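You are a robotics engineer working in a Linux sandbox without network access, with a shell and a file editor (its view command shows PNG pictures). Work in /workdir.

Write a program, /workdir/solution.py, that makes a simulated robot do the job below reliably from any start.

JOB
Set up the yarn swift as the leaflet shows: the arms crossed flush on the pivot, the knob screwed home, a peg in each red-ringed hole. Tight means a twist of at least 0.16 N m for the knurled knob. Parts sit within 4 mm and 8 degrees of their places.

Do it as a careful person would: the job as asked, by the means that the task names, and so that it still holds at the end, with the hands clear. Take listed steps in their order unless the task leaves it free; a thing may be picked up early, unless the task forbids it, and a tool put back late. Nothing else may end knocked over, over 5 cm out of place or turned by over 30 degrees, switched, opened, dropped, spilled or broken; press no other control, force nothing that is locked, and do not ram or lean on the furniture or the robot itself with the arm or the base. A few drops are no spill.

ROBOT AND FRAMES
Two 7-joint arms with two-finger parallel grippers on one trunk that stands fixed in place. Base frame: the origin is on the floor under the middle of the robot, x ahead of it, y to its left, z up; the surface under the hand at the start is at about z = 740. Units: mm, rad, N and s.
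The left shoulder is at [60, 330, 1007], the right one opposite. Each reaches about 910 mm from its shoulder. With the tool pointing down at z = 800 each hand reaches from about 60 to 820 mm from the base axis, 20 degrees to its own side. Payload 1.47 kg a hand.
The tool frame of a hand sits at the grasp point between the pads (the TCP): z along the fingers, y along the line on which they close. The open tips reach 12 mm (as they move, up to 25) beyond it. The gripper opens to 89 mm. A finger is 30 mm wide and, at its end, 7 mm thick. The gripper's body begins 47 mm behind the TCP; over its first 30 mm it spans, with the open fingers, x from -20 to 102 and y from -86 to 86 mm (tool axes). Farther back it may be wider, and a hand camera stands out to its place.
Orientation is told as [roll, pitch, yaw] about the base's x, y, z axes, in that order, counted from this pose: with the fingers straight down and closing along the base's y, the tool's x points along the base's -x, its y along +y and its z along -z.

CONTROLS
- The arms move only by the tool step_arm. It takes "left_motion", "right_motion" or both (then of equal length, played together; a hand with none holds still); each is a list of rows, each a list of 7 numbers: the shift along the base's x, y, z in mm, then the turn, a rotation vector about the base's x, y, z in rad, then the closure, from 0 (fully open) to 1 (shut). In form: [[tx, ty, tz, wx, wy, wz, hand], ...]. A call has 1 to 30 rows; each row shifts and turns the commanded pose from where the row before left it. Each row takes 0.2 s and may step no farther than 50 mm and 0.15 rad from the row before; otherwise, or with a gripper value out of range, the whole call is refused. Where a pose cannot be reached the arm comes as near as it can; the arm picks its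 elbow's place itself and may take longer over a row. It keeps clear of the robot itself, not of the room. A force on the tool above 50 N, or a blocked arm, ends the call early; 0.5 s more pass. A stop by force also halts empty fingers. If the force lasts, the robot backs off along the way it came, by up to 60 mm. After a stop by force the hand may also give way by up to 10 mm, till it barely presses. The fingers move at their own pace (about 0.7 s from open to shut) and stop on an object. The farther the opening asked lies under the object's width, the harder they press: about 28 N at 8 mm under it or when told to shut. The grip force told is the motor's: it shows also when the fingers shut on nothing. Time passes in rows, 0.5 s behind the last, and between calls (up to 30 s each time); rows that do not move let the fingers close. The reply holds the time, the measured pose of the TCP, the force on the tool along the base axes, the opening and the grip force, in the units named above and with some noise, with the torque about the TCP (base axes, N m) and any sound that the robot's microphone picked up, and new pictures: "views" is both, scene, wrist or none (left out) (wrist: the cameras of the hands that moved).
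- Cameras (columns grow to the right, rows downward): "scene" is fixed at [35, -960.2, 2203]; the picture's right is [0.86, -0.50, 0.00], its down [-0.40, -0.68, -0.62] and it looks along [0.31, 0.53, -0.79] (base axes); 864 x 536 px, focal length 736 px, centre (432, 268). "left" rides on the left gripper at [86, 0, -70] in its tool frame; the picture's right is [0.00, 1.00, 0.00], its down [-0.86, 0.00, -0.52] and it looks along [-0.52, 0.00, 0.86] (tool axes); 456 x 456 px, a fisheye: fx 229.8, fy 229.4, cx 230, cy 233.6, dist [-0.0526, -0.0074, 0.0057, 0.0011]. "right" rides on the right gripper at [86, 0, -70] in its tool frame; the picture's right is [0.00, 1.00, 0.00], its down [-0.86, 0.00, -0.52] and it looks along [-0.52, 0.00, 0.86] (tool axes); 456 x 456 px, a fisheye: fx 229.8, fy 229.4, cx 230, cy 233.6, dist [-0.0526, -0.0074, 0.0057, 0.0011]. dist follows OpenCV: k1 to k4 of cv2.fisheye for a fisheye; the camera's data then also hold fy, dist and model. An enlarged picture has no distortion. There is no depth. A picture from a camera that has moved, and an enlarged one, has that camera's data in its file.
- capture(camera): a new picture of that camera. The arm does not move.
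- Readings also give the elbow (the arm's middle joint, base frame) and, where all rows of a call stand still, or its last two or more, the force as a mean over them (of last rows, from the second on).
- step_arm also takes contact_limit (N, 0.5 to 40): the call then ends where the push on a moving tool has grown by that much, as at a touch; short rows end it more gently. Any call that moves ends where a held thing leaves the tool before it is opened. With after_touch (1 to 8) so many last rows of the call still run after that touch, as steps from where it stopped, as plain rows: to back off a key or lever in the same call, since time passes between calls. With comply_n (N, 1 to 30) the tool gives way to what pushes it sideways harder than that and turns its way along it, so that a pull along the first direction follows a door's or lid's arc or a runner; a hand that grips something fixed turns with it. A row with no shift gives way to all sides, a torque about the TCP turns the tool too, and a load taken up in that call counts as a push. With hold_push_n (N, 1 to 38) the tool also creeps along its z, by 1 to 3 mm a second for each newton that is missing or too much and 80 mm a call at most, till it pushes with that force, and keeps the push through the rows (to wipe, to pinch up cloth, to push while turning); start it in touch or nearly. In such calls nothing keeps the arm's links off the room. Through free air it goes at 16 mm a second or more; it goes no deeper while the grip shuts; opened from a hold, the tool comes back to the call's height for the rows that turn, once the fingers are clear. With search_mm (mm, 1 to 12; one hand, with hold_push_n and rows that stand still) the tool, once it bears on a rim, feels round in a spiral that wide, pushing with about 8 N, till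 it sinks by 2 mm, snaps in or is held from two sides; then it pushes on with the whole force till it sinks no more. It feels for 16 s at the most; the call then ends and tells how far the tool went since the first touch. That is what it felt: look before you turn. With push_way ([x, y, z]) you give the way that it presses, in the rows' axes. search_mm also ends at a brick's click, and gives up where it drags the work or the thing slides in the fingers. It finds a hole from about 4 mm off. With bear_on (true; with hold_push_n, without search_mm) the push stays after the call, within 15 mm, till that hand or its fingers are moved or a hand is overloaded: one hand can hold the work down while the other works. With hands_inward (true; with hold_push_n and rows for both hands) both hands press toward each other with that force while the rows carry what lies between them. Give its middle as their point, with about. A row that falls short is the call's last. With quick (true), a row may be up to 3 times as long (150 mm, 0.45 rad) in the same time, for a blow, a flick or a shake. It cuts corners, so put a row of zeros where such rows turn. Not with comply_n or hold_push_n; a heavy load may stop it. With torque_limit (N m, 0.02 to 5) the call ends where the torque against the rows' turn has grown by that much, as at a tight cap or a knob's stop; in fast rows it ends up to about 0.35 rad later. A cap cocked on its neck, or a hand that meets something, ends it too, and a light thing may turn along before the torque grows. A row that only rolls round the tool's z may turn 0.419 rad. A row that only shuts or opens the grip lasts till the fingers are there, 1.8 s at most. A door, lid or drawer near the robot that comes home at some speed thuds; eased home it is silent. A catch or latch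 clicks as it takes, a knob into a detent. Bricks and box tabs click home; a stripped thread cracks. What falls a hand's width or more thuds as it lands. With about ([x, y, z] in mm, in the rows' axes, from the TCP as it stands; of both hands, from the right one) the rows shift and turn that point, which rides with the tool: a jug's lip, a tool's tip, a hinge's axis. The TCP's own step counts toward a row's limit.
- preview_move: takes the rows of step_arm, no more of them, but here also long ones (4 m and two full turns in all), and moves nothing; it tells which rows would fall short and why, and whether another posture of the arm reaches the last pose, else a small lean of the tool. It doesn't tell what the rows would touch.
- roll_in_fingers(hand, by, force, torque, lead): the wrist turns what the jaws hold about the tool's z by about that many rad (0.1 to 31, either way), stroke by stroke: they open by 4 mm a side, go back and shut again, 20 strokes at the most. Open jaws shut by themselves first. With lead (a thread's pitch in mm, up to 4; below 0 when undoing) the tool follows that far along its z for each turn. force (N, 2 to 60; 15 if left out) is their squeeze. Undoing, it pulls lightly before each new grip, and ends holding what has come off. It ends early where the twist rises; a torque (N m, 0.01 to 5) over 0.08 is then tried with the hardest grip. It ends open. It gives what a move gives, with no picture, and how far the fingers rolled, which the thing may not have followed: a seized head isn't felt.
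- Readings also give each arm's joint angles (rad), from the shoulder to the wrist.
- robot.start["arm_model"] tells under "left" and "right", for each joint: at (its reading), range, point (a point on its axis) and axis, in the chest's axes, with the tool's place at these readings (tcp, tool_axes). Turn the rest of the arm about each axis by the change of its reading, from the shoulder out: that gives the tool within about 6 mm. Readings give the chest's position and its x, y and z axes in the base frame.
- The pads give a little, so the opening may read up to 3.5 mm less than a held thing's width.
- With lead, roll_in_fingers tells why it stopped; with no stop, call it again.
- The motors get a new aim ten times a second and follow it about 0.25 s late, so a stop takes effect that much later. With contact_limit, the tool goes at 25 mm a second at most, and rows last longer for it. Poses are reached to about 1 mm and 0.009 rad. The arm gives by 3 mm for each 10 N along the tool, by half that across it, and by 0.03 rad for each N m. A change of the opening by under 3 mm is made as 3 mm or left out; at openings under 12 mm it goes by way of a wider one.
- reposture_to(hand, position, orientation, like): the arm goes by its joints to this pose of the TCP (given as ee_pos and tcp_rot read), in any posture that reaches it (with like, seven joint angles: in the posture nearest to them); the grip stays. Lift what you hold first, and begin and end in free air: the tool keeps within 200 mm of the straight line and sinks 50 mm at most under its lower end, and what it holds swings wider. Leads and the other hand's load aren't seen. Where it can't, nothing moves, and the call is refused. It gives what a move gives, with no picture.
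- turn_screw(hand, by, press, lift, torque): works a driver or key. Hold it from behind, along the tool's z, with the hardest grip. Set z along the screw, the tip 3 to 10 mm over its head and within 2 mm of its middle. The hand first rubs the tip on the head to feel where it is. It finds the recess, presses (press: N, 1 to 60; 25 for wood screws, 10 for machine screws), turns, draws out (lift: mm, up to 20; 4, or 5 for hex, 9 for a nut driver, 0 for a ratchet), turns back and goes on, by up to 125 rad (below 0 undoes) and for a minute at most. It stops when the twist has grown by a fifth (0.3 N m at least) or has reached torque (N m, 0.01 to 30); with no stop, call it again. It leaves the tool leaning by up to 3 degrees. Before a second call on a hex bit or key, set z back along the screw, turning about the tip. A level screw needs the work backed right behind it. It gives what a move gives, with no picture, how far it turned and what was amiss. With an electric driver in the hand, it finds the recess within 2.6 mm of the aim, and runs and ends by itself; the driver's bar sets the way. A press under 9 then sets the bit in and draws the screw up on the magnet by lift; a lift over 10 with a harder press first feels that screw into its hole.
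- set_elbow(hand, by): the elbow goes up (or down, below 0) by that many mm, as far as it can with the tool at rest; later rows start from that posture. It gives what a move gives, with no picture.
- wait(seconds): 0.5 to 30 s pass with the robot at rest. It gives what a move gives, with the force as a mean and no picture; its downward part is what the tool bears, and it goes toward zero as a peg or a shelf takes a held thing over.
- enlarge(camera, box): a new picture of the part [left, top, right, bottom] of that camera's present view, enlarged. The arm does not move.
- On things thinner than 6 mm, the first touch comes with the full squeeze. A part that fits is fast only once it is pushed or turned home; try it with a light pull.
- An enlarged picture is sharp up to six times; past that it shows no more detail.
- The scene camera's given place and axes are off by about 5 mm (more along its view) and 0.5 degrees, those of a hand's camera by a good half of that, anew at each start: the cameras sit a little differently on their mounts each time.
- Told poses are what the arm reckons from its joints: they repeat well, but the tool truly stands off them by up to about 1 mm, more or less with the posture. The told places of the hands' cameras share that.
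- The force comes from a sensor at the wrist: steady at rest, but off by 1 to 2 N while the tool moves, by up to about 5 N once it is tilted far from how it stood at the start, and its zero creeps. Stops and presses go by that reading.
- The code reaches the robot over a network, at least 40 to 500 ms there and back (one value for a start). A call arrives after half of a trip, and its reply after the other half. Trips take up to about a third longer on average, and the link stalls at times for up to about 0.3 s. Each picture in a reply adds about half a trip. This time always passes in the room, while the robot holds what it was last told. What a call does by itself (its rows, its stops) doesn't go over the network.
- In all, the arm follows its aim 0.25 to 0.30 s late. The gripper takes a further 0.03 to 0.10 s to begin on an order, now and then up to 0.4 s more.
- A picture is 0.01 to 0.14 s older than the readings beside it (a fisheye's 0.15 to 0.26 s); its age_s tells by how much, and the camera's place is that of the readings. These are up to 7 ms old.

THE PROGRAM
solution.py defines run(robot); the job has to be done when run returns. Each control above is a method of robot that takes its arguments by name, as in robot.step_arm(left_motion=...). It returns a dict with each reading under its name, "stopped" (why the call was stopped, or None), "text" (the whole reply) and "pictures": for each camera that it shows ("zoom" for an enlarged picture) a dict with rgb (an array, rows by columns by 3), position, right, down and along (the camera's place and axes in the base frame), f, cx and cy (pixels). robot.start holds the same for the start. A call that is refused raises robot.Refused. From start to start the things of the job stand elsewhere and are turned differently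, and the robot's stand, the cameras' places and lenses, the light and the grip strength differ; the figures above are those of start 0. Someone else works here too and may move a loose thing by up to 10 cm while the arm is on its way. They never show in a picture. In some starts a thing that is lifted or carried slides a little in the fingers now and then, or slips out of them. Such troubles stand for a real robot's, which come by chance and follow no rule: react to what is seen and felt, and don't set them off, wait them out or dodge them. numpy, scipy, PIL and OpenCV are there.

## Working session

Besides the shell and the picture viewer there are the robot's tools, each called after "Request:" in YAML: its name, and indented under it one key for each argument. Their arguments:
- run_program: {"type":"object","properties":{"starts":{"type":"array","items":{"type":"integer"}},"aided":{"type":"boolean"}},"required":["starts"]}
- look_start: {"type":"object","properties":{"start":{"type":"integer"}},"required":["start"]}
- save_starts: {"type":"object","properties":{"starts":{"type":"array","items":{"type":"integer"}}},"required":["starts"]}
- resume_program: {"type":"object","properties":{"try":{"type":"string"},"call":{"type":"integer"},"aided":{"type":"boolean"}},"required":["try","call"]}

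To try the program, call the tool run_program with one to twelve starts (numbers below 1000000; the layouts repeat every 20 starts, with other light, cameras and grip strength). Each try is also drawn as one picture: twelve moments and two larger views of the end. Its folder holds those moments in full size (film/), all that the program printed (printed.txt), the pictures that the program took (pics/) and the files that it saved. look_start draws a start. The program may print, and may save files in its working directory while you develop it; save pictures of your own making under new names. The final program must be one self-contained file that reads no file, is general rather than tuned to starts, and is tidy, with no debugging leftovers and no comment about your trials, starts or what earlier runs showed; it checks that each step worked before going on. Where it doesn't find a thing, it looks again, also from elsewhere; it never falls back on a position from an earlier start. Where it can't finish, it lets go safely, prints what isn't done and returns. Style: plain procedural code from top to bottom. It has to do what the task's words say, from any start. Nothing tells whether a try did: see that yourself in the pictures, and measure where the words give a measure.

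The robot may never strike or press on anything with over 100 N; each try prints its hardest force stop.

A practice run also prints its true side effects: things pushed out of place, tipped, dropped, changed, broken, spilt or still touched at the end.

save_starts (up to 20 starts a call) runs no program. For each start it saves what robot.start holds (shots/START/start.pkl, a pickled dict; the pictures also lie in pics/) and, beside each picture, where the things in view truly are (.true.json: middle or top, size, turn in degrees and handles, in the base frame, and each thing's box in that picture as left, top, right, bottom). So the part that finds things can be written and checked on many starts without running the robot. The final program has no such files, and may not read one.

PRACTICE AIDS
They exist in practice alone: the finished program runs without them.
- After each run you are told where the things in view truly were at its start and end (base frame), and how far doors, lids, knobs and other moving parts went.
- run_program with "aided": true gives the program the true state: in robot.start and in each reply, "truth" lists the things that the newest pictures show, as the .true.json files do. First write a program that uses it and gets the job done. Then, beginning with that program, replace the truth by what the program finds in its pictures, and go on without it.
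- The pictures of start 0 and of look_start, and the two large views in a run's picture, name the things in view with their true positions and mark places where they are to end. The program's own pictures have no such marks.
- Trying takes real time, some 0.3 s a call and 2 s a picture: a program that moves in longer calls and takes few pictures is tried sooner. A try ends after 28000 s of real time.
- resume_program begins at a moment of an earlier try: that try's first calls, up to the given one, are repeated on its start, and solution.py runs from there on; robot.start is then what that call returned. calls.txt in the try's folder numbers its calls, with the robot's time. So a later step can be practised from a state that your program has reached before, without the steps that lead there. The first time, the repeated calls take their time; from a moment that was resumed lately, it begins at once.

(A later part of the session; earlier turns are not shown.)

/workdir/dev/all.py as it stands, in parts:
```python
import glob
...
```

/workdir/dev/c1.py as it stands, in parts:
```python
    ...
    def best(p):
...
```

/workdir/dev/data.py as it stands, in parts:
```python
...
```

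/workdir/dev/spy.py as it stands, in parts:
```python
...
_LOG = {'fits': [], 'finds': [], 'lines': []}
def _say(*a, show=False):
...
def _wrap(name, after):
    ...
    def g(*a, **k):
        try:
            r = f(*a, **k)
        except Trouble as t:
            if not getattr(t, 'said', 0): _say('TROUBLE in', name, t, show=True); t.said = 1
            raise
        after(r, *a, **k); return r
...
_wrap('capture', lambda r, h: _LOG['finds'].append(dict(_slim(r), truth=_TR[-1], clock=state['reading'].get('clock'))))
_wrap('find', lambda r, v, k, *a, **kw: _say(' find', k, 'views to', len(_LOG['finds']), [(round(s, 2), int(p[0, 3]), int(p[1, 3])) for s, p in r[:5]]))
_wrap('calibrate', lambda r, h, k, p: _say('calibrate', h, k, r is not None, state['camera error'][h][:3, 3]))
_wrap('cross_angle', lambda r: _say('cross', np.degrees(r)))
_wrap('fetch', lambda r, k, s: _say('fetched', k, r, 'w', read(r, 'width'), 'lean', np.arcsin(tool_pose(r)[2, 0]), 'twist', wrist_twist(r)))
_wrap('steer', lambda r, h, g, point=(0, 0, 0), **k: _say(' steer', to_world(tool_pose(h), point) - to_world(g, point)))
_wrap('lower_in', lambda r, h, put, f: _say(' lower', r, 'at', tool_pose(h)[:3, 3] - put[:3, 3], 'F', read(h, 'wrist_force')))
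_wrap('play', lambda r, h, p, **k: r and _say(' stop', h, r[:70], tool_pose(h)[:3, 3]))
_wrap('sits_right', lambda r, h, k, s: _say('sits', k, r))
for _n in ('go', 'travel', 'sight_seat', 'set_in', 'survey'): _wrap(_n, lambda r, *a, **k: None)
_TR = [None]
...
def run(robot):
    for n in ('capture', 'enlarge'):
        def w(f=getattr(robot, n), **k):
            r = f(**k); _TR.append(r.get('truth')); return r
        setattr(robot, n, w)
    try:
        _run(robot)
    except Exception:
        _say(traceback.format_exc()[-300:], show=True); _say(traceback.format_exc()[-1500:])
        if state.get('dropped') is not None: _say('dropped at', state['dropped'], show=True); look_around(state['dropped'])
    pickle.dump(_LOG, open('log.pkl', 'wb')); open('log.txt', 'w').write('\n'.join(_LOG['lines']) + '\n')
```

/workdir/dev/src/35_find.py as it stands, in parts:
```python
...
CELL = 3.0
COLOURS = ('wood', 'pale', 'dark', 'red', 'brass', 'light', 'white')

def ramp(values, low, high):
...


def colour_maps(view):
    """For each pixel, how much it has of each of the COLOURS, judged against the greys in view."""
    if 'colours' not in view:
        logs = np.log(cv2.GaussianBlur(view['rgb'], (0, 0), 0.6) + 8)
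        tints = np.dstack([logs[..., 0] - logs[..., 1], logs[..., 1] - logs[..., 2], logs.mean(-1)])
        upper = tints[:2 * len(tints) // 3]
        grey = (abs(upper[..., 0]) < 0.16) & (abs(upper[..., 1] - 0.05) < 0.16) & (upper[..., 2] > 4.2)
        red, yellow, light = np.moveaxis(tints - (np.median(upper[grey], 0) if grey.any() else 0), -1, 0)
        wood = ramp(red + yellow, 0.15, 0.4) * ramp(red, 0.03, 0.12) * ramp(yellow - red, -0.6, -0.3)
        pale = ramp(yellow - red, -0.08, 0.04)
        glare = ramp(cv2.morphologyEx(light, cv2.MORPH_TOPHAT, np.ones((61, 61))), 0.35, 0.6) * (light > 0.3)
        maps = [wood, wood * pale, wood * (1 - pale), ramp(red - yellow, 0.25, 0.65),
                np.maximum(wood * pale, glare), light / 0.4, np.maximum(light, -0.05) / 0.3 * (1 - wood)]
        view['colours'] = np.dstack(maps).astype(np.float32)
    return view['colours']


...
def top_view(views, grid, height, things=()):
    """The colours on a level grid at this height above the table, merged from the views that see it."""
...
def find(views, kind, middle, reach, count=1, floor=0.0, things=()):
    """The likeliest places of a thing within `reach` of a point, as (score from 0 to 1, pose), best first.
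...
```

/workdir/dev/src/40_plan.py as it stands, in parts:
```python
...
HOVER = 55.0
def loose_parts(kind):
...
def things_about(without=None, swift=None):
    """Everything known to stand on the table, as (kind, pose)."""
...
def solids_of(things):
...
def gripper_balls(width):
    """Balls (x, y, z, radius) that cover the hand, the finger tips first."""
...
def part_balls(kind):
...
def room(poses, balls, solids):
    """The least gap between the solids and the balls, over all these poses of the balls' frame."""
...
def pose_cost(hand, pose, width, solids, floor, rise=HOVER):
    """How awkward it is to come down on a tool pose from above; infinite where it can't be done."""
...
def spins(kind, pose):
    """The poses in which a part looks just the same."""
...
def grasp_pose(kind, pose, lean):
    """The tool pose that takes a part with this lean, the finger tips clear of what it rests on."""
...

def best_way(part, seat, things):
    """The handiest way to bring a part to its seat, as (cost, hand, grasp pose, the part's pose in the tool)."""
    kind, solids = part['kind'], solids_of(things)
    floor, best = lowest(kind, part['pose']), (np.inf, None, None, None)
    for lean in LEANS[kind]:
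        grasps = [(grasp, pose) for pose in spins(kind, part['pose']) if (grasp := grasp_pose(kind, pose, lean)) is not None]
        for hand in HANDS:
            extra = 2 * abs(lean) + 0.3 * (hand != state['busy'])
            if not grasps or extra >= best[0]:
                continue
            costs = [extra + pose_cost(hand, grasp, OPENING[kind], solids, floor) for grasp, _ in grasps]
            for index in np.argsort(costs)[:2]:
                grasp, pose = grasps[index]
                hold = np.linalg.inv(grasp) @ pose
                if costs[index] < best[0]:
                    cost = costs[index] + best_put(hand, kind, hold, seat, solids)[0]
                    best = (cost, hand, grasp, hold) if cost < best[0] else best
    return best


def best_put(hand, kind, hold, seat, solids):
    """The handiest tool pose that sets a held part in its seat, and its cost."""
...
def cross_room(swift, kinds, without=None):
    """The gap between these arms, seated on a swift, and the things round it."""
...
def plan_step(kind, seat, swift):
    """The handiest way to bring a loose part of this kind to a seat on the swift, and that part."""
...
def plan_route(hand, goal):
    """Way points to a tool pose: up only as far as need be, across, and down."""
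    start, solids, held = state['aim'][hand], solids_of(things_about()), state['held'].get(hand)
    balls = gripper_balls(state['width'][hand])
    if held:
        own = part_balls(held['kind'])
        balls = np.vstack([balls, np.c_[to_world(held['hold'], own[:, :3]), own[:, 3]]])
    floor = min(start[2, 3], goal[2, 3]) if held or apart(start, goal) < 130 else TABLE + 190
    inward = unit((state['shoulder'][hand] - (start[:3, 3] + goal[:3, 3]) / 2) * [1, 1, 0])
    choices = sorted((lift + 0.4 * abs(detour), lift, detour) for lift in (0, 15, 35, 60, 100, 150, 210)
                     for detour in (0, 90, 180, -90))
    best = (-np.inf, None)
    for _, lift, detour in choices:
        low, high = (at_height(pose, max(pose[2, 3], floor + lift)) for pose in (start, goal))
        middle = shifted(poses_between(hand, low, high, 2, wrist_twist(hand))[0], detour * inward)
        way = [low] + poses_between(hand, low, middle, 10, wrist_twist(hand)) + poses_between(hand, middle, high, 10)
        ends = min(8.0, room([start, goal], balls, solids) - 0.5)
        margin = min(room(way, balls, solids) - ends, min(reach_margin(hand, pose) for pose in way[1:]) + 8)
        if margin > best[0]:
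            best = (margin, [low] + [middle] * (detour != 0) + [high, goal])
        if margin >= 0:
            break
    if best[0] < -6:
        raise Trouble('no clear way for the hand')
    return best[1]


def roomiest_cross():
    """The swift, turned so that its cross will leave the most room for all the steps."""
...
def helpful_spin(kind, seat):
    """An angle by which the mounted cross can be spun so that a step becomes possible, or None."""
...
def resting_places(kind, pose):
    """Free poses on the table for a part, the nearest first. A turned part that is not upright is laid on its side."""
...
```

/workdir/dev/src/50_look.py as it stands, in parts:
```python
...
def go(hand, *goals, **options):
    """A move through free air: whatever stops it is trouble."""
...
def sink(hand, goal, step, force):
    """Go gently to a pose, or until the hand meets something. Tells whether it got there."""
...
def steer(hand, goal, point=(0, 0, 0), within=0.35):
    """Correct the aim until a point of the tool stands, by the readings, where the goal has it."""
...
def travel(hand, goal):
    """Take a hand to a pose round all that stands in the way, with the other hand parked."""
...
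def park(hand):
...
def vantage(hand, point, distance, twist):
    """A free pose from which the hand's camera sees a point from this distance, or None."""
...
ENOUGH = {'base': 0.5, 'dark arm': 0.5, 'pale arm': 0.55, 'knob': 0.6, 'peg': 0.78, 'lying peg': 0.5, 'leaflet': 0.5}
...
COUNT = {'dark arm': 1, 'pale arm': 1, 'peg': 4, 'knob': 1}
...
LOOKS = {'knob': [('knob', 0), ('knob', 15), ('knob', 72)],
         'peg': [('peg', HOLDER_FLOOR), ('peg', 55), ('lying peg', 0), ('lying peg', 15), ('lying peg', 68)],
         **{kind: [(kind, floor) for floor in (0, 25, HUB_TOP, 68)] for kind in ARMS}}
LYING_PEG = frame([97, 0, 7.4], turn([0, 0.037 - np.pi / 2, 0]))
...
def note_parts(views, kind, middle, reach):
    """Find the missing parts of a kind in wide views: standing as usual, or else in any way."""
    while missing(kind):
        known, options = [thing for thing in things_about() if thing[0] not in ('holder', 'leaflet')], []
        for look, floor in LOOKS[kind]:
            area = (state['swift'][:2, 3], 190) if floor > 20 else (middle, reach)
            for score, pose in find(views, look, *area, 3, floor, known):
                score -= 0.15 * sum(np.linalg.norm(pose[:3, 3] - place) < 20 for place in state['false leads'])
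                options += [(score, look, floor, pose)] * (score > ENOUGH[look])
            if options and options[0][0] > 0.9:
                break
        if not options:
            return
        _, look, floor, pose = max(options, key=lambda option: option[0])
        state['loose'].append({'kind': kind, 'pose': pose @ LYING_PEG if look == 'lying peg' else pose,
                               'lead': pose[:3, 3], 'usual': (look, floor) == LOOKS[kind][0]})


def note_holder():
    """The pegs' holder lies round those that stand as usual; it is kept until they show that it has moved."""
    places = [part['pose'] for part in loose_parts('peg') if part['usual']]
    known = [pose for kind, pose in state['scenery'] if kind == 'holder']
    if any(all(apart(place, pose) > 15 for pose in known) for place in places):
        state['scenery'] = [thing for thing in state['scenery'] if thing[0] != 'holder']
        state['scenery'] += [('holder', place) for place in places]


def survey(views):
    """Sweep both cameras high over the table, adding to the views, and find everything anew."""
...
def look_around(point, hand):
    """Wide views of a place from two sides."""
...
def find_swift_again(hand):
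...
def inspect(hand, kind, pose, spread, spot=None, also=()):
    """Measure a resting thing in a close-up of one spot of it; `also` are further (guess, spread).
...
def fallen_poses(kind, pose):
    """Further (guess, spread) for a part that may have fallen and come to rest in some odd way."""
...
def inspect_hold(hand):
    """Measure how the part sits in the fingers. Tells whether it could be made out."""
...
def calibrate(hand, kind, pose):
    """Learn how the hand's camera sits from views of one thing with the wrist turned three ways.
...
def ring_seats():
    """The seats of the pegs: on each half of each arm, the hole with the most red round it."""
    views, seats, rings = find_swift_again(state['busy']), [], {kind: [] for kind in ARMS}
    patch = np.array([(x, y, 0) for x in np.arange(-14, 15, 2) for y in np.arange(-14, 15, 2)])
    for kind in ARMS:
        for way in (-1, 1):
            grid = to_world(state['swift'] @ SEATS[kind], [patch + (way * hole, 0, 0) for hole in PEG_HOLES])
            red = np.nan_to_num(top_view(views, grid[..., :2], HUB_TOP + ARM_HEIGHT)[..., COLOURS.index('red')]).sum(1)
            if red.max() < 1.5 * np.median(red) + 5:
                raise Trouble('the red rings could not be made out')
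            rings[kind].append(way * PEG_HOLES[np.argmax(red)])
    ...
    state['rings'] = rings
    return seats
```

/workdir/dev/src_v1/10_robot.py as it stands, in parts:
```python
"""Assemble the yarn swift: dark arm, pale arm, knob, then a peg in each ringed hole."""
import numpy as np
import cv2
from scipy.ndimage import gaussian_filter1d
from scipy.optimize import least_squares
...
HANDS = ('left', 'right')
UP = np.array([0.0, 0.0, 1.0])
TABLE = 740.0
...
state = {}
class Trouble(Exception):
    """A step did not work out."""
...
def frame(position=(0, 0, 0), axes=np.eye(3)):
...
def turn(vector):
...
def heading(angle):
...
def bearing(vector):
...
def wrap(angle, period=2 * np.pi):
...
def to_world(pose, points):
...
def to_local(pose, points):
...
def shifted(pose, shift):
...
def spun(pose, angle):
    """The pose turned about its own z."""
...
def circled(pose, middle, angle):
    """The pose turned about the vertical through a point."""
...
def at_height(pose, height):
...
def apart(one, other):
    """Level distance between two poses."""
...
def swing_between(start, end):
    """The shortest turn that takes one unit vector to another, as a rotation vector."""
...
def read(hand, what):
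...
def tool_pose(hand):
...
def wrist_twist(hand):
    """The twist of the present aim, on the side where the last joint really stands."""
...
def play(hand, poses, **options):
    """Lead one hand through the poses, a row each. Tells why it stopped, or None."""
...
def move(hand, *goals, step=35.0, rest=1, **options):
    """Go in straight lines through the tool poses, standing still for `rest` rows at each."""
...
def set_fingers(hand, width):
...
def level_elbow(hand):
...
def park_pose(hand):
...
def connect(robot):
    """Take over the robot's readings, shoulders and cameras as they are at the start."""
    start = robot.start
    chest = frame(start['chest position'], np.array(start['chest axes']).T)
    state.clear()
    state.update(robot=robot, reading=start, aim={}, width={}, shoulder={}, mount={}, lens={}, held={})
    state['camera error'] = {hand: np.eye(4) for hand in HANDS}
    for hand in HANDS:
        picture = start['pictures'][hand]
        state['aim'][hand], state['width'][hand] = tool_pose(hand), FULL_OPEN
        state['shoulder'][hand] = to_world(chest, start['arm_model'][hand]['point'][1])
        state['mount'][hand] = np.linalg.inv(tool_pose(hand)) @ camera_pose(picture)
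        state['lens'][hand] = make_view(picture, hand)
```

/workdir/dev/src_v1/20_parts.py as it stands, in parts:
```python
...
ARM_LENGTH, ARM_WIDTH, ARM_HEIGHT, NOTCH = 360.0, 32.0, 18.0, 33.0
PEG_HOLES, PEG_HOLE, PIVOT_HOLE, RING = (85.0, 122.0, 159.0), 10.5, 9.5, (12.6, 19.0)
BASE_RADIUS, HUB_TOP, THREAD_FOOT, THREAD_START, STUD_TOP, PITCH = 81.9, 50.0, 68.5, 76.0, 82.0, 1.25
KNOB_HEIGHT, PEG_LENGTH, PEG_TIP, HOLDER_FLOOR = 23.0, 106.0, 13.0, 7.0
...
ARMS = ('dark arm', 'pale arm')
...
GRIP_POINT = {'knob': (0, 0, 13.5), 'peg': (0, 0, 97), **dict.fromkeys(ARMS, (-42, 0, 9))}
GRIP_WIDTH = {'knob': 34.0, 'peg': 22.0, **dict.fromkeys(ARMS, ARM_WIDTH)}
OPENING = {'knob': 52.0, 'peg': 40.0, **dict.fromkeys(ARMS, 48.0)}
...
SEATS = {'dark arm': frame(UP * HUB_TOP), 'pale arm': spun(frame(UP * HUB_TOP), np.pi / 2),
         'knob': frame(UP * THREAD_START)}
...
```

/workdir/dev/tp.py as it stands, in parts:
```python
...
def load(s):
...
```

```bash
cd /workdir && python - <<'EOF'
p='dev/src/35_find.py'; s=open(p).read()
s=s.replace("'brass', 'light', 'white')","'brass', 'light', 'white', 'reddish')")
s=s.replace("np.maximum(light, -0.05) / 0.3 * (1 - wood)]","np.maximum(light, -0.05) / 0.3 * (1 - wood),\n                ramp(red - yellow, 0.0, 0.6)]")
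open(p,'w').write(s)
EOF
python - <<'EOF'
import pickle,numpy as np,glob,sys
sys.path.insert(0,'/workdir/dev')
from all import *
for run in ('016_start1','017_start0','017_start2','017_start3','017_start9'):
    G=pickle.load(open(f'/workdir/runs/{run}/log.pkl','rb'))
    line=[l for l in G['lines'] if 'find dark arm views' in l][-1]; n=int(line.split('views to ')[1].split()[0])
    views=[dict(v,rgb=v['rgb'].astype(np.float32)) for v in G['finds'][n-2:n]]
    f=[f for f in G['fits'] if f['kind']=='knob'][-1]
    sc,sw=find(views,'dark arm',f['pose'][:3,3],30,floor=50)[0]; sw=at_height(sw,740)
    patch = np.array([(x, y, 0) for x in np.arange(-12, 13, 2) for y in np.arange(-12, 13, 2)])
    out=[]
    for kind in ARMS:
        for way in (-1,1):
            grid = to_world(sw @ SEATS[kind], [patch + (way * hole, 0, 0) for hole in PEG_HOLES])
            out.append(np.nan_to_num(top_view(views, grid[..., :2], 68)[..., -1]).mean(1).round(2))
    print(run,round(sc,2),*out)
EOF
```

```text
016_start1 0.88 [0.21 0.56 0.2 ] [0.24 0.54 0.23] [0.   0.21 0.  ] [0.   0.21 0.  ]
017_start0 0.97 [0.25 0.64 0.25] [0.23 0.6  0.23] [0.   0.23 0.  ] [0.   0.21 0.  ]
017_start2 0.85 [0.21 0.59 0.23] [0.25 0.53 0.24] [0.  0.2 0. ] [0.   0.18 0.  ]
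017_start3 0.99 [0.23 0.6  0.22] [0.23 0.58 0.23] [0.   0.15 0.  ] [0.   0.16 0.  ]
017_start9 0.98 [0.22 0.62 0.24] [0.21 0.6  0.2 ] [0.   0.15 0.  ] [0.   0.19 0.  ]
```

```bash
cd /workdir && python - <<'EOF'
p='dev/src/50_look.py'; s=open(p).read()
s=s.replace("np.arange(-14, 15, 2) for y in np.arange(-14, 15, 2)])","np.arange(-12, 13, 2) for y in np.arange(-12, 13, 2)])")
s=s.replace("""            red = np.nan_to_num(top_view(views, grid[..., :2], HUB_TOP + ARM_HEIGHT)[..., COLOURS.index('red')]).sum(1)
            if red.max() < 1.5 * np.median(red) + 5:""","""            red = top_view(views, grid[..., :2], HUB_TOP + ARM_HEIGHT)[..., COLOURS.index('reddish')].mean(1)
            if not red.max() > np.median(red) + 0.05:""")
s=s.replace("""        state['loose'].append({'kind': kind, 'pose': pose @ LYING_PEG if look == 'lying peg' else pose,
                               'lead': pose[:3, 3], 'usual': (look, floor) == LOOKS[kind][0]})
""","""        fallen = (look, floor) != LOOKS[kind][0] or kind != 'peg' and kind in state['handled']
        state['loose'].append({'kind': kind, 'pose': pose @ LYING_PEG if look == 'lying peg' else pose,
                               'lead': pose[:3, 3], 'fallen': fallen})
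""")
s=s.replace("for part in loose_parts('peg') if part['usual']]","for part in loose_parts('peg') if not part['fallen']]")
open(p,'w').write(s)

p='dev/src/40_plan.py'; s=open(p).read()
s=s.replace("as (cost, hand, grasp pose, the part's pose in the tool).","as (cost, hand, grasp pose, lean).")
s=s.replace("best = (cost, hand, grasp, hold) if cost < best[0] else best","best = (cost, hand, grasp, lean) if cost < best[0] else best")
s=s.replace("""        grasps = [(grasp, pose) for pose in spins(kind, part['pose']) if (grasp := grasp_pose(kind, pose, lean)) is not None]
""","""        grasps = grasps_of(kind, part['pose'], lean)
""")
s=s.replace("""def best_way(part""","""def grasps_of(kind, pose, lean):
    \"\"\"All grasps of a part with this lean, each with the like-looking pose that it belongs to.\"\"\"
    return [(grasp, same) for same in spins(kind, pose) if (grasp := grasp_pose(kind, same, lean)) is not None]


def best_way(part""")
s=s.replace("""    balls = gripper_balls(state['width'][hand])
    if held:""","""    solids.append((False, frame(UP * (TABLE - 50)), np.array([3000, 3000, 50])))
    balls = gripper_balls(state['width'][hand])
    if held:""")
open(p,'w').write(s)
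EOF
cat > dev/src/60_job.py <<'EOF'


# ---------------------------------------------------------------- handling parts

# For each part: the heights above its seat at which it is lined up before a narrow place,
# and where it is held (ahead, aside, up) while the camera looks past it at the seat.
GATES = {'dark arm': (34.5,), 'pale arm': (25.5, 11.5), 'knob': (8.5,), 'peg': (16.5,)}
LOOKOUT = {'knob': (-22, 0, 42), 'peg': (-10, 0, 34), **dict.fromkeys(ARMS, (0, 65, 46))}


def grip(hand, kind):
    if abs(set_fingers(hand, 0) - GRIP_WIDTH[kind] + 1) > 3:
        raise Trouble(f'the fingers did not close on the {kind}')


def come_down(hand, goal, height):
    """Bring the open fingers down to a pose, the last stretch lined up and gently."""
    go(hand, shifted(goal, UP * height), step=15)
    steer(hand, shifted(goal, UP * height), within=0.6)
    if not sink(hand, goal, 4, 5) and tool_pose(hand)[2, 3] > goal[2, 3] + 2.5:
        raise Trouble('the fingers met something on their way down')


def let_go(hand):
    """Open the fingers and draw them off upward."""
    held = state['held'].pop(hand, None)
    set_fingers(hand, OPENING[held['kind']] if held else max(state['width'][hand], OPENING['knob']))
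    if state['aim'][hand][2, 3] < TABLE + 200:
        go(hand, shifted(state['aim'][hand], UP * HOVER), step=12)


def pick_up(part, hand, grasp, lean):
    """Measure a part from above and take it. Gives False instead if it lies otherwise than was planned for."""
    kind = part['kind']
    if hand not in state['calibrated'] and not part['fallen']:
        calibrate(hand, kind, part['pose'])
    state['width'][hand] = OPENING[kind]
    travel(hand, shifted(grasp, UP * HOVER))
    tilt = 0.015 if kind == 'peg' else 0.004
    pose, _ = inspect(hand, kind, part['pose'], [4, 4, 2, tilt, tilt, 0.03 * (kind in ARMS)],
                      also=fallen_poses(kind, part['pose']) if part['fallen'] else ())
    if pose is None:
        state['false leads'].append(part['lead'])
        raise Trouble(f'the {kind} is not where it was seen')
    part['pose'] = pose
    near = [(np.linalg.norm(other - grasp, axis=0) @ [50, 50, 50, 1], other, same) for other, same in grasps_of(kind, pose, lean)]
    change, grasp, pose = min(near, key=lambda option: option[0], default=(np.inf, None, None))
    if change > 18:
        return False
    come_down(hand, grasp, 28)
    state['handled'].add(kind)
    grip(hand, kind)
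    state['loose'] = [other for other in state['loose'] if other is not part]
    state['held'][hand] = {'kind': kind, 'hold': np.linalg.inv(tool_pose(hand)) @ pose, 'from': pose}
    go(hand, shifted(state['aim'][hand], UP * (45 if kind in ARMS else 25)), step=8)
    return True


def lower_in(hand, put):
    """Lower the held part through its narrow places. Tells whether it came to bear at the height of its seat."""
    held = state['held'][hand]
    height = tool_pose(hand)[2, 3] - put[2, 3]
    gates = GATES[held['kind']]
    gates = gates[max(0, sum(gate > height for gate in gates) - 1):]
    go(hand, at_height(state['aim'][hand], put[2, 3] + max(height, gates[0])), shifted(put, UP * gates[0]), step=10)
    for gate, below in zip(gates, gates[1:] + (-9,)):
        steer(hand, shifted(put, UP * gate), held['hold'][:3, 3])
        if not sink(hand, shifted(state['aim'][hand], UP * (below - gate)), 1.5, 4):
            return -6 < tool_pose(hand)[2, 3] - put[2, 3] < 2.5
    return False


def put_down(hand, places):
    """Set the held part down on the first of these places that takes it, and let it go."""
    held, solids = state['held'][hand], solids_of(things_about())
    puts = (best_put(hand, held['kind'], held['hold'], place, solids) for place in places)
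    for put in itertools.islice((put for cost, put in puts if np.isfinite(cost)), 4):
        travel(hand, shifted(put, UP * 40))
        if lower_in(hand, put) or lower_in(hand, put):
            return let_go(hand)
        go(hand, shifted(put, UP * 40), step=12)
    raise Trouble(f'there is no place to put the {held["kind"]} down')


def relay(kind, seat):
    """Move a part to a place on the table from where it can be brought to its seat."""
    for part in loose_parts(kind):
        things = things_about(part)
        for place in itertools.islice(resting_places(kind, part['pose']), 400):
            moved = dict(part, pose=place, fallen=True)
            if best_way(moved, state['swift'] @ seat, things)[0] < 6 and (way := best_way(part, place, things))[0] < np.inf:
                if pick_up(part, *way[1:]):
                    put_down(way[1], [place])
                    state['loose'].append(moved)
                return
    raise Trouble(f'no hand can bring the {kind} to its place')


def spin_cross(angle):
    """Straddle an arm with open fingers and lead the cross round its pivot."""
    middle, width, options = state['swift'][:3, 3], 56.0, []
    solids, fixed = solids_of(things_about()), solids_of(things_about()[len(state['mounted']):])
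    for arm, x, lean, hand in itertools.product(filter(is_mounted, ARMS), (-165, -100, -62, 62, 100, 165), (0, 0.4, -0.4), HANDS):
        sweep = angle + np.sign(angle) * (width - ARM_WIDTH) / 2 / abs(x)
        for pose in spins(arm, state['swift'] @ SEATS[arm]):
            grasp = grasp_pose(arm, pose @ frame([x - GRIP_POINT[arm][0], 0, 0]), lean)
            costs = [pose_cost(hand, circled(grasp, middle, share * sweep), width, fixed if share else solids, pose[2, 3])
                     for share in (0, 0.5, 1)]
            options.append((sum(costs) + 3 * abs(lean) + 60 / abs(x), hand, grasp, sweep))
    cost, hand, grasp, sweep = min(options, key=lambda option: option[0])
    if not np.isfinite(cost):
        raise Trouble('the cross is out of reach')
    state['width'][hand] = width
    travel(hand, shifted(grasp, UP * HOVER))
    come_down(hand, grasp, 28)
    circle_hand(hand, middle, sweep, 0.03, contact_limit=6)
    let_go(hand)
    state['swift'] = spun(state['swift'], angle)
    find_swift_again(hand)


def fetch(kind, seat):
    """Pick up a loose part of this kind in a way that suits its seat, making room first if need be. Gives the hand."""
    for _ in range(12):
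        if not loose_parts(kind):
            raise Trouble(f'no loose {kind} was found')
        (cost, hand, grasp, lean), part = plan_step(kind, seat, state['swift'])
        if np.isfinite(cost):
            if pick_up(part, hand, grasp, lean):
                return hand
        elif (angle := helpful_spin(kind, seat)) is not None:
            spin_cross(np.clip(angle, -0.7, 0.7))
        else:
            relay(kind, seat)
    raise Trouble(f'the {kind} could not be picked up')


def lined_up(kind, hold, seat, tool):
    """The tool pose near this one that has the held part right in its seat."""
    part = tool @ hold
    if kind in ARMS:
        return max(spins(kind, seat), key=lambda pose: pose[:3, 0] @ part[:3, 0]) @ np.linalg.inv(hold)
    return frame(seat[:3, 3], turn(swing_between(part[:3, 2], UP)) @ part[:3, :3]) @ np.linalg.inv(hold)


def measure_swift(hand, kind, seat):
    """The swift's pose from a close-up of what bears this seat, or None."""
    if kind == 'peg':
        bed = min(ARMS, key=lambda arm: abs(to_local(SEATS[arm], seat[:3, 3])[1]))
        spot = to_local(SEATS[bed], seat[:3, 3]) + UP * PEG_TIP
    else:
        bed, spot = 'dark arm' if kind == 'pale arm' else 'base', None
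    bed_seat = SEATS.get(bed, np.eye(4))
    spread = [4, 4, 1, 0.004, 0.004, 0] if bed == 'base' else [4, 4, 2, 0.012, 0.012, 0.04]
    found, _ = inspect(hand, bed, state['swift'] @ bed_seat, spread, spot)
    return None if found is None else found @ np.linalg.inv(bed_seat)


def sight_seat(hand, seat):
    """Hold the part beside its seat and measure both. Gives the tool pose that seats it."""
    held = state['held'][hand]
    kind = held['kind']
    for attempt in range(6):
        solids = solids_of(things_about())
        cost, put = best_put(hand, kind, held['hold'], state['swift'] @ seat, solids)
        if not np.isfinite(cost) or kind in ARMS and cross_room(state['swift'], [kind]) < -4:
            raise Trouble(f'the place of the {kind} is blocked or out of reach')
        stands = [shifted(put, turn(UP * bearing(put[:3, 0])) @ np.multiply(LOOKOUT[kind], (1, side, 1))) for side in (-1, 1)]
        stands.sort(key=lambda stand: 100 * pose_cost(hand, stand, OPENING[kind], solids, TABLE, 0)
                    + apart(stand, state['aim'][hand]) / 5)
        travel(hand, stands[0])
        if not inspect_hold(hand):
            if attempt > 1:
                break
            continue
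        swift = measure_swift(hand, kind, seat)
        if swift is None:
            find_swift_again(hand)
            if kind == 'dark arm':
                state['swift'] = roomiest_cross()
            continue
        shift = apart(swift @ seat, state['swift'] @ seat)
        state['swift'] = frame([*swift[:2, 3], TABLE], turn(UP * bearing(swift[:3, 0])))
        seated = lined_up(kind, held['hold'], swift @ seat, tool_pose(hand))
        if shift < 10 and np.linalg.norm(seated[:3, 2] - put[:3, 2]) < 0.1:
            return seated
    raise Trouble(f'the {kind} and its place could not be made out')


def set_in(hand, seat):
    """Set the held part in its seat, tapping round the measured place if it doesn't go in at once."""
    kind = state['held'][hand]['kind']
    for attempt in range(4):
        put = sight_seat(hand, seat)
        go(hand, at_height(put, state['aim'][hand][2, 3]), step=15)
        taps = [0.4 * attempt * heading(attempt + 2 * np.pi * tap / 6) for tap in range(6 * (attempt > 1))]
        for offset in [np.zeros(3)] * 2 + taps:
            if lower_in(hand, shifted(put, offset)):
                return
        go(hand, at_height(state['aim'][hand], put[2, 3] + LOOKOUT[kind][2]), step=8)
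    raise Trouble(f'the {kind} would not go in')


def sits_right(hand, kind, seat, within=3.5):
    """Whether a close-up, from where the hand is or else from another side, shows the part in its seat."""
    pose, tilt = state['swift'] @ seat, 0.03 if kind == 'peg' else 0.012
    for twist in (None, 0.7, -0.7):
        if twist and (stand := vantage(hand, to_world(pose, UP * GRIP_POINT[kind][2]), 190, twist)) is not None:
            travel(hand, stand)
        found, _ = inspect(hand, kind, pose, [3, 3, 3, tilt, tilt, 0.03 * (kind in ARMS)])
        if found is not None:
            return abs(found[2, 3] - pose[2, 3]) < within and apart(found, pose) < 9 and found[2, 2] > np.cos(0.1)
    return False


# ---------------------------------------------------------------- the knob

TIGHT, KNOB_HOME = 0.22, frame(UP * THREAD_FOOT)


def circle_hand(hand, middle, angle, pace, **options):
    """Circle the hand round an upright axis, `pace` rad a row. Tells why it stopped, or None."""
    start, count = state['aim'][hand], int(np.ceil(abs(angle) / pace))
    return play(hand, [circled(start, middle, angle * (row + 1) / count) for row in range(count)], **options)


def free_turn(hand, pose, middle, way, solids):
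    """How far the hand can circle round the knob from this pose, one way."""
    angle = 0.0
    while angle < 2.2:
        if pose_cost(hand, circled(pose, middle, way * (angle + 0.15)), OPENING['knob'], solids, middle[2], 0) == np.inf:
            break
        angle += 0.15
    return angle


def knob_stroke(middle):
    """The hand and grasp with the longest stroke round the knob, and how far it can turn back and ahead."""
    solids = solids_of([thing for thing in things_about() if thing[0] not in ('knob', 'base')])
    options = []
    for hand, lean in itertools.product(HANDS, (0, 0.2, 0.4, 0.6)):
        grasp = grasp_pose('knob', spun(frame(middle), bearing(middle - state['shoulder'][hand])), lean)
        if np.isfinite(pose_cost(hand, grasp, OPENING['knob'], solids, middle[2])):
            back, ahead = (free_turn(hand, grasp, middle, way, solids) for way in (1, -1))
            merit = back + ahead - 3 * lean + 0.2 * (hand == state['busy']) + (hand in state['calibrated'])
            options += [(merit, hand, grasp, back, ahead)] * (back + ahead > 0.5)
    if not options:
        raise Trouble('the knob is out of reach')
    return max(options, key=lambda option: option[0])[1:]


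def knob_twist(hand, middle):
    """The torque with which the knob resists a clockwise turn."""
    lever = (tool_pose(hand)[:3, 3] - middle) / 1000
    return read(hand, 'torque')[2] + np.cross(lever, read(hand, 'wrist_force'))[2]


def tighten(hand, middle, span):
    """Turn the knob on in small steps and let it go. Tells whether its twist reached the mark."""
    play(hand, [state['aim'][hand]] * 2)
    zero, twists = knob_twist(hand, middle), [0.0]
    grip(hand, 'knob')
    while twists[-1] < TIGHT and 0.06 * len(twists) < min(span, 0.9):
        play(hand, [circled(state['aim'][hand], middle, -0.06)] * 2)
        twists.append(knob_twist(hand, middle) - zero)
    set_fingers(hand, 44)
    return twists[-1] >= TIGHT or min(twists[-3:]) > 0.185


def screw_home():
    """Turn the knob down stroke by stroke until it bears on the arms, then tighten it."""
    seat = (state['swift'] @ KNOB_HOME)[:3, 3] + UP * 2
    hand, grasp, back, ahead = knob_stroke(seat)
    state['width'][hand] = OPENING['knob']
    travel(hand, shifted(grasp, UP * HOVER))
    found, _ = inspect(hand, 'knob', frame(seat + UP * 2), [3, 3, 4, 0.004, 0.004, 0])
    if found is None:
        raise Trouble('the knob was not seen on its stud')
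    middle = np.array([*found[:2, 3], seat[2]])
    start, span = circled(shifted(grasp, middle - seat), middle, back), back + ahead
    go(hand, shifted(start, UP * HOVER))
    come_down(hand, start, 35)
    start, upright, bears = state['aim'][hand], start[2, 2] < -0.999, False
    axis, pace = (start[:3, 3], 0.28) if upright else (middle, 0.13)
    for _ in range(int(9 * 2 * np.pi / span) + 4):
        if bears and tighten(hand, middle, span):
            break
        if not bears:
            grip(hand, 'knob')
        bears = not bears and circle_hand(hand, axis, -span, pace, torque_limit=0.08) is not None
        set_fingers(hand, 44)
        turned = wrap(bearing(start[:3, 0]) - bearing(state['aim'][hand][:3, 0]) - span / 2) + span / 2
        circle_hand(hand, axis, turned, 1.4 * pace if upright else pace)
        steer(hand, start, within=0.8)
    else:
        raise Trouble('the knob would not get tight')
    let_go(hand)
    if not sits_right(hand, 'knob', KNOB_HOME, within=2.5):
        raise Trouble('the knob is not down on the arms')


# ---------------------------------------------------------------- the job

ATTEMPTS = 6


def free_hand(hand):
    """Put down what the hand holds, best where it came from, and draw the hand off."""
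    state['aim'][hand] = tool_pose(hand)
    check = state['held'].get(hand)
    if not check:
        return let_go(hand)
    kind, origin = check['kind'], check['from']
    if state['aim'][hand][2, 3] < TABLE + 200:
        go(hand, shifted(state['aim'][hand], UP * 25), step=8)
    inspect_hold(hand)
    others = solids_of([thing for thing in things_about() if thing[0] != 'holder'])
    home = [origin] * bool(origin[2, 2] > 0.995 and origin[2, 3] < TABLE + 10 and room([origin], part_balls(kind), others) > 8)
    put_down(hand, itertools.chain(home, resting_places(kind, origin)))


def recover():
    """After trouble: empty the hand, and look where everything is now."""
    views = []
    if hand := state['busy']:
        place = tool_pose(hand)[:3, 3]
        free_hand(hand)
        level_elbow(hand)
        views = look_around(place, hand)
    survey(views)


def persist(step, *arguments):
    """Do a step; after trouble, look afresh and try it again."""
    for attempt in range(ATTEMPTS):
        try:
            if attempt:
                recover()
            return step(*arguments)
        except (Trouble, state['robot'].Refused) as trouble:
            print(f'Trouble: {trouble}.')
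    raise Trouble(f'still in trouble after {ATTEMPTS} attempts')


def get_ready():
    """Park the hands, find everything, and learn on the base how the cameras sit."""
    for hand in HANDS:
        aside = park_pose(hand)
        go(hand, at_height(state['aim'][hand], aside[2, 3]),
           circled(aside, aside[:3, 3], np.clip(wrist_twist(hand), -2, 2)), aside)
        level_elbow(hand)
    state['busy'] = None
    survey([])
    places = np.array([pose[:2, 3] for kind, pose in things_about() if kind != 'leaflet'])
    state['field'] = places.min(0), places.max(0)
    for hand in HANDS[::-1] * 2:
        if hand not in state['calibrated'] and vantage(hand, state['swift'][:3, 3] + UP * HUB_TOP, 165, 1.0) is not None:
            pose = calibrate(hand, 'base', state['swift'])
            if pose is None:
                find_swift_again(hand)
            else:
                state['swift'] = frame([*pose[:2, 3], TABLE])


def mount(kind, seat):
    """Fetch a part, set it in its seat, let it go and see that it sits right."""
    if kind == 'dark arm':
        state['swift'] = roomiest_cross()
    hand = fetch(kind, seat)
    set_in(hand, seat)
    let_go(hand)
    if not sits_right(hand, kind, seat):
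        raise Trouble(f'the {kind} does not sit right')
    state['mounted'].append((kind, seat))


def empty_seats(seats):
    """The pegs' seats that are still to be filled, those farthest from the loose pegs first."""
    empty = [seat for seat in seats if not any(seat is taken for _, taken in state['mounted'])]
    return sorted(empty, key=lambda seat: -sum(apart(state['swift'] @ seat, part['pose']) for part in loose_parts('peg')))


def check_pegs(seats):
    """Look whether all the pegs still stand; strike off those that don't."""
    hand = state['busy']
    views = find_swift_again(hand)
    for seat in seats:
        score, _ = find(views, 'peg', (state['swift'] @ seat)[:2, 3], 9, floor=seat[2, 3])[0]
        if score < ENOUGH['peg'] and not sits_right(hand, 'peg', seat):
            state['mounted'] = [entry for entry in state['mounted'] if entry[1] is not seat]


def clear_hands():
    """Leave nothing in the hands and park them."""
    for _ in range(3):
        try:
            if hand := state['busy']:
                free_hand(hand)
                park(hand)
            return
        except (Trouble, state['robot'].Refused) as trouble:
            print(f'Trouble: {trouble}.')
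            if hand in state['held']:
                move(hand, at_height(state['aim'][hand], TABLE), step=4, contact_limit=3)
                state['held'].pop(hand)


def run(robot):
    connect(robot)
    try:
        persist(get_ready)
        for kind in ARMS + ('knob',):
            persist(mount, kind, SEATS[kind])
        persist(screw_home)
        state['tight'] = True
        seats = persist(ring_seats)
        for _ in range(3):
            for seat in empty_seats(seats):
                persist(mount, 'peg', seat)
            persist(check_pegs, seats)
            if not empty_seats(seats):
                break
    except Trouble as trouble:
        print(f'Giving up: {trouble}.')
    clear_hands()
    kinds = [kind for kind, _ in state['mounted']]
    undone = [f'{COUNT[kind] - kinds.count(kind)} {kind} not in place' for kind in COUNT if kinds.count(kind) < COUNT[kind]]
    undone += ['the knob not tightened'] * (not state['tight'])
    print('Not done: ' + ', '.join(undone) + '.' if undone else 'The yarn swift is set up.')
EOF
python - <<'EOF'
p='/workdir/dev/src/10_robot.py'; s=open(p).read()
s=s.replace("import numpy as np\nimport cv2\n","import itertools\n\nimport cv2\nimport numpy as np\n")
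s=s.replace("""    state.clear()
    state.update(robot=robot, reading=start, aim={}, width={}, shoulder={}, mount={}, lens={}, held={})
    state['camera error'] = {hand: np.eye(4) for hand in HANDS}
""","""    state.clear()
    state.update({
        'robot': robot, 'reading': start, 'busy': None,            # the last reply; the hand that is not parked
        'aim': {}, 'width': {}, 'held': {}, 'shoulder': {},        # for each hand
        'mount': {}, 'lens': {}, 'calibrated': set(), 'camera error': dict.fromkeys(HANDS, np.eye(4)),
        'swift': frame(-UP * TABLE), 'mounted': [('base', np.eye(4))], 'rings': {}, 'tight': False,
        'loose': [], 'scenery': [], 'field': None, 'handled': set(), 'false leads': []})
""")
open(p,'w').write(s)
p='/workdir/dev/spy.py'; s=open(p).read()
s=s.replace("_wrap('cross_angle', lambda r: _say('cross', np.degrees(r)))","""_wrap('roomiest_cross', lambda r: _say('cross', np.degrees(bearing(r[:3, 0]))))
_wrap('spin_cross', lambda r, a: _say('spun', a, 'now', np.degrees(bearing(state['swift'][:3, 0])), show=True))
_wrap('relay', lambda r, k, s: _say('relayed', k, show=True))
_wrap('survey', lambda r, v: _say('survey', len(v), state['swift'][:2, 3], [(p['kind'], p['fallen'], *np.round(p['pose'][:3, 3]).astype(int).tolist()) for p in state['loose']]))
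_wrap('knob_twist', lambda r, h, m: _say(' twist', r))
_wrap('pick_up', lambda r, p, h, g, l: _say('pick', r, p['kind'], h, 'lean', l, 'w', read(h, 'width'), 'F', read(h, 'gripper_force'), 'twist', wrist_twist(h)))""")
s=s.replace("_wrap('fetch', lambda r, k, s: _say('fetched', k, r, 'w', read(r, 'width'), 'lean', np.arcsin(tool_pose(r)[2, 0]), 'twist', wrist_twist(r)))\n","")
s=s.replace("lambda r, h, put, f: _say(' lower'","lambda r, h, put: _say(' lower'")
s=s.replace("lambda r, h, k, s: _say('sits', k, r)","lambda r, h, k, s, **kw: _say('sits', k, r)")
s=s.replace("for _n in ('go', 'travel', 'sight_seat', 'set_in', 'survey')","for _n in ('go', 'travel', 'sight_seat', 'set_in', 'mount', 'screw_home', 'recover', 'ring_seats', 'get_ready')")
s=s.replace("_say('TROUBLE in', name, t, show=True)","_say('TROUBLE in', name, t, state['busy'] and tool_pose(state['busy'])[:3, 3])")
s=s.replace("        if state.get('dropped') is not None: _say('dropped at', state['dropped'], show=True); look_around(state['dropped'])\n","")
s=s.replace("_say(' find', k, 'views to', len(_LOG['finds']), [(round(s, 2), int(p[0, 3]), int(p[1, 3])) for s, p in r[:5]]))","_say(' find', k, int(r[0][1][2, 3] - TABLE), 'views to', len(_LOG['finds']), [(round(s, 2), int(p[0, 3]), int(p[1, 3])) for s, p in r[:2]]))")
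open(p,'w').write(s)
EOF
dev/build.sh dev; cat dev/tf.py | head -40; cat dev/tp.py
```

```text
1569 ../solution.py
from all import *
import time,sys
for r in RUNS:
    L=views(r); S=[v for v in L if v['tag']=='survey']; T={}
    for v in L[:11]:
        for t in v['truth'] or []: T[(t['name'],tuple(t['centre']))]=t
    import json
    for f in glob.glob(f'../shots/{r[9:]}/pics/*.true.json'):
        J=json.load(open(f)); J=J if isinstance(J,list) else J.get('things',J)
        for t in J:
            if t['name']=='leaflet': T[(t['name'],tuple(t['centre']))]=t
    out=r[4:]; t0=time.time()
    for name,kind in list(KIND.items())[3:4]+[('leaflet','leaflet')]:
        ts=[t for t in T.values() if t['name']==name] or [{'centre':np.zeros(3)}]
        n={'peg':4,'leaflet':2}.get(kind,1)
        F=find(S,kind,[560,130],[400,720],n+1); out+=f' | {kind[:4]}'
        for j,(s,p) in enumerate(F):
            c=to_world(p,[96.5,0,0]) if kind=='leaflet' else p[:3,3]
            t=min(ts,key=lambda t:np.linalg.norm(t['centre'][:2]-c[:2])); e=np.linalg.norm(t['centre'][:2]-c[:2])
            out+=f' {s:.2f}'+(f'/{e:.0f}' if j<n and e<30 else f'@{c[0]:.0f},{c[1]:.0f}' if s>.45 else '*')
    print(out,f'{time.time()-t0:.0f}s')
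from all import *
import json,time,pickle,sys
class R: pass
def load(s):
    r=R(); r.start=pickle.load(open(f'/workdir/shots/{s}/start.pkl','rb')); connect(r)
    T={}
    for f in glob.glob(f'/workdir/shots/{s}/pics/*.true.json'):
        J=json.load(open(f)); J=J if isinstance(J,list) else J['things']
        for t in J: T[(t['name'],tuple(t['centre']))]=t
    P=lambda t:frame([*t['centre'][:2],t['foot_top_z'][0]],turn(UP*np.radians(t['yaw'])))
    state.update(mounted=[('base',np.eye(4))],rings={},busy=None,calibrated=set())
    state['loose']=[{'kind':KIND[k[0]],'pose':P(t)} for k,t in T.items() if k[0] in KIND and k[0]!='swift base']
    state['swift']=[P(t) for k,t in T.items() if k[0]=='swift base'][0]
    state['scenery']=[('holder',p['pose']) for p in state['loose'] if p['kind']=='peg']
    return T
def dry():
    t0=time.time(); a=cross_angle(); state['swift']=frame(state['swift'][:3,3],turn(UP*a)); out=f'base {state["swift"][:2,3].round()} cross {np.degrees(a):.0f} ({time.time()-t0:.0f}s)'
    seats=[(k,SEATS[k]) for k in ARMS+('knob',)]+[('peg',SEATS[k]@frame([x,0,5])) for k in ARMS for x in(-122,122)]; worst=0
    for k,seat in seats:
        (c,h,g,hold),part=min([(best_way(p,state['swift']@seat,things_about(p)),p) for p in state['loose'] if p['kind']==k],key=lambda w:w[0][0])
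        out+=f' | {k[:2]} {c:.1f}'+(f' {h[0]} {np.arcsin(g[2,0]):.1f}' if h else ''); worst=max(worst,c)
        state['loose']=[p for p in state['loose'] if p is not part]; state['mounted'].append((k,seat)); state['busy']=h
    return out,worst
if __name__=='__main__':
    for s in range(20): load(s); print(s,dry()[0])
```

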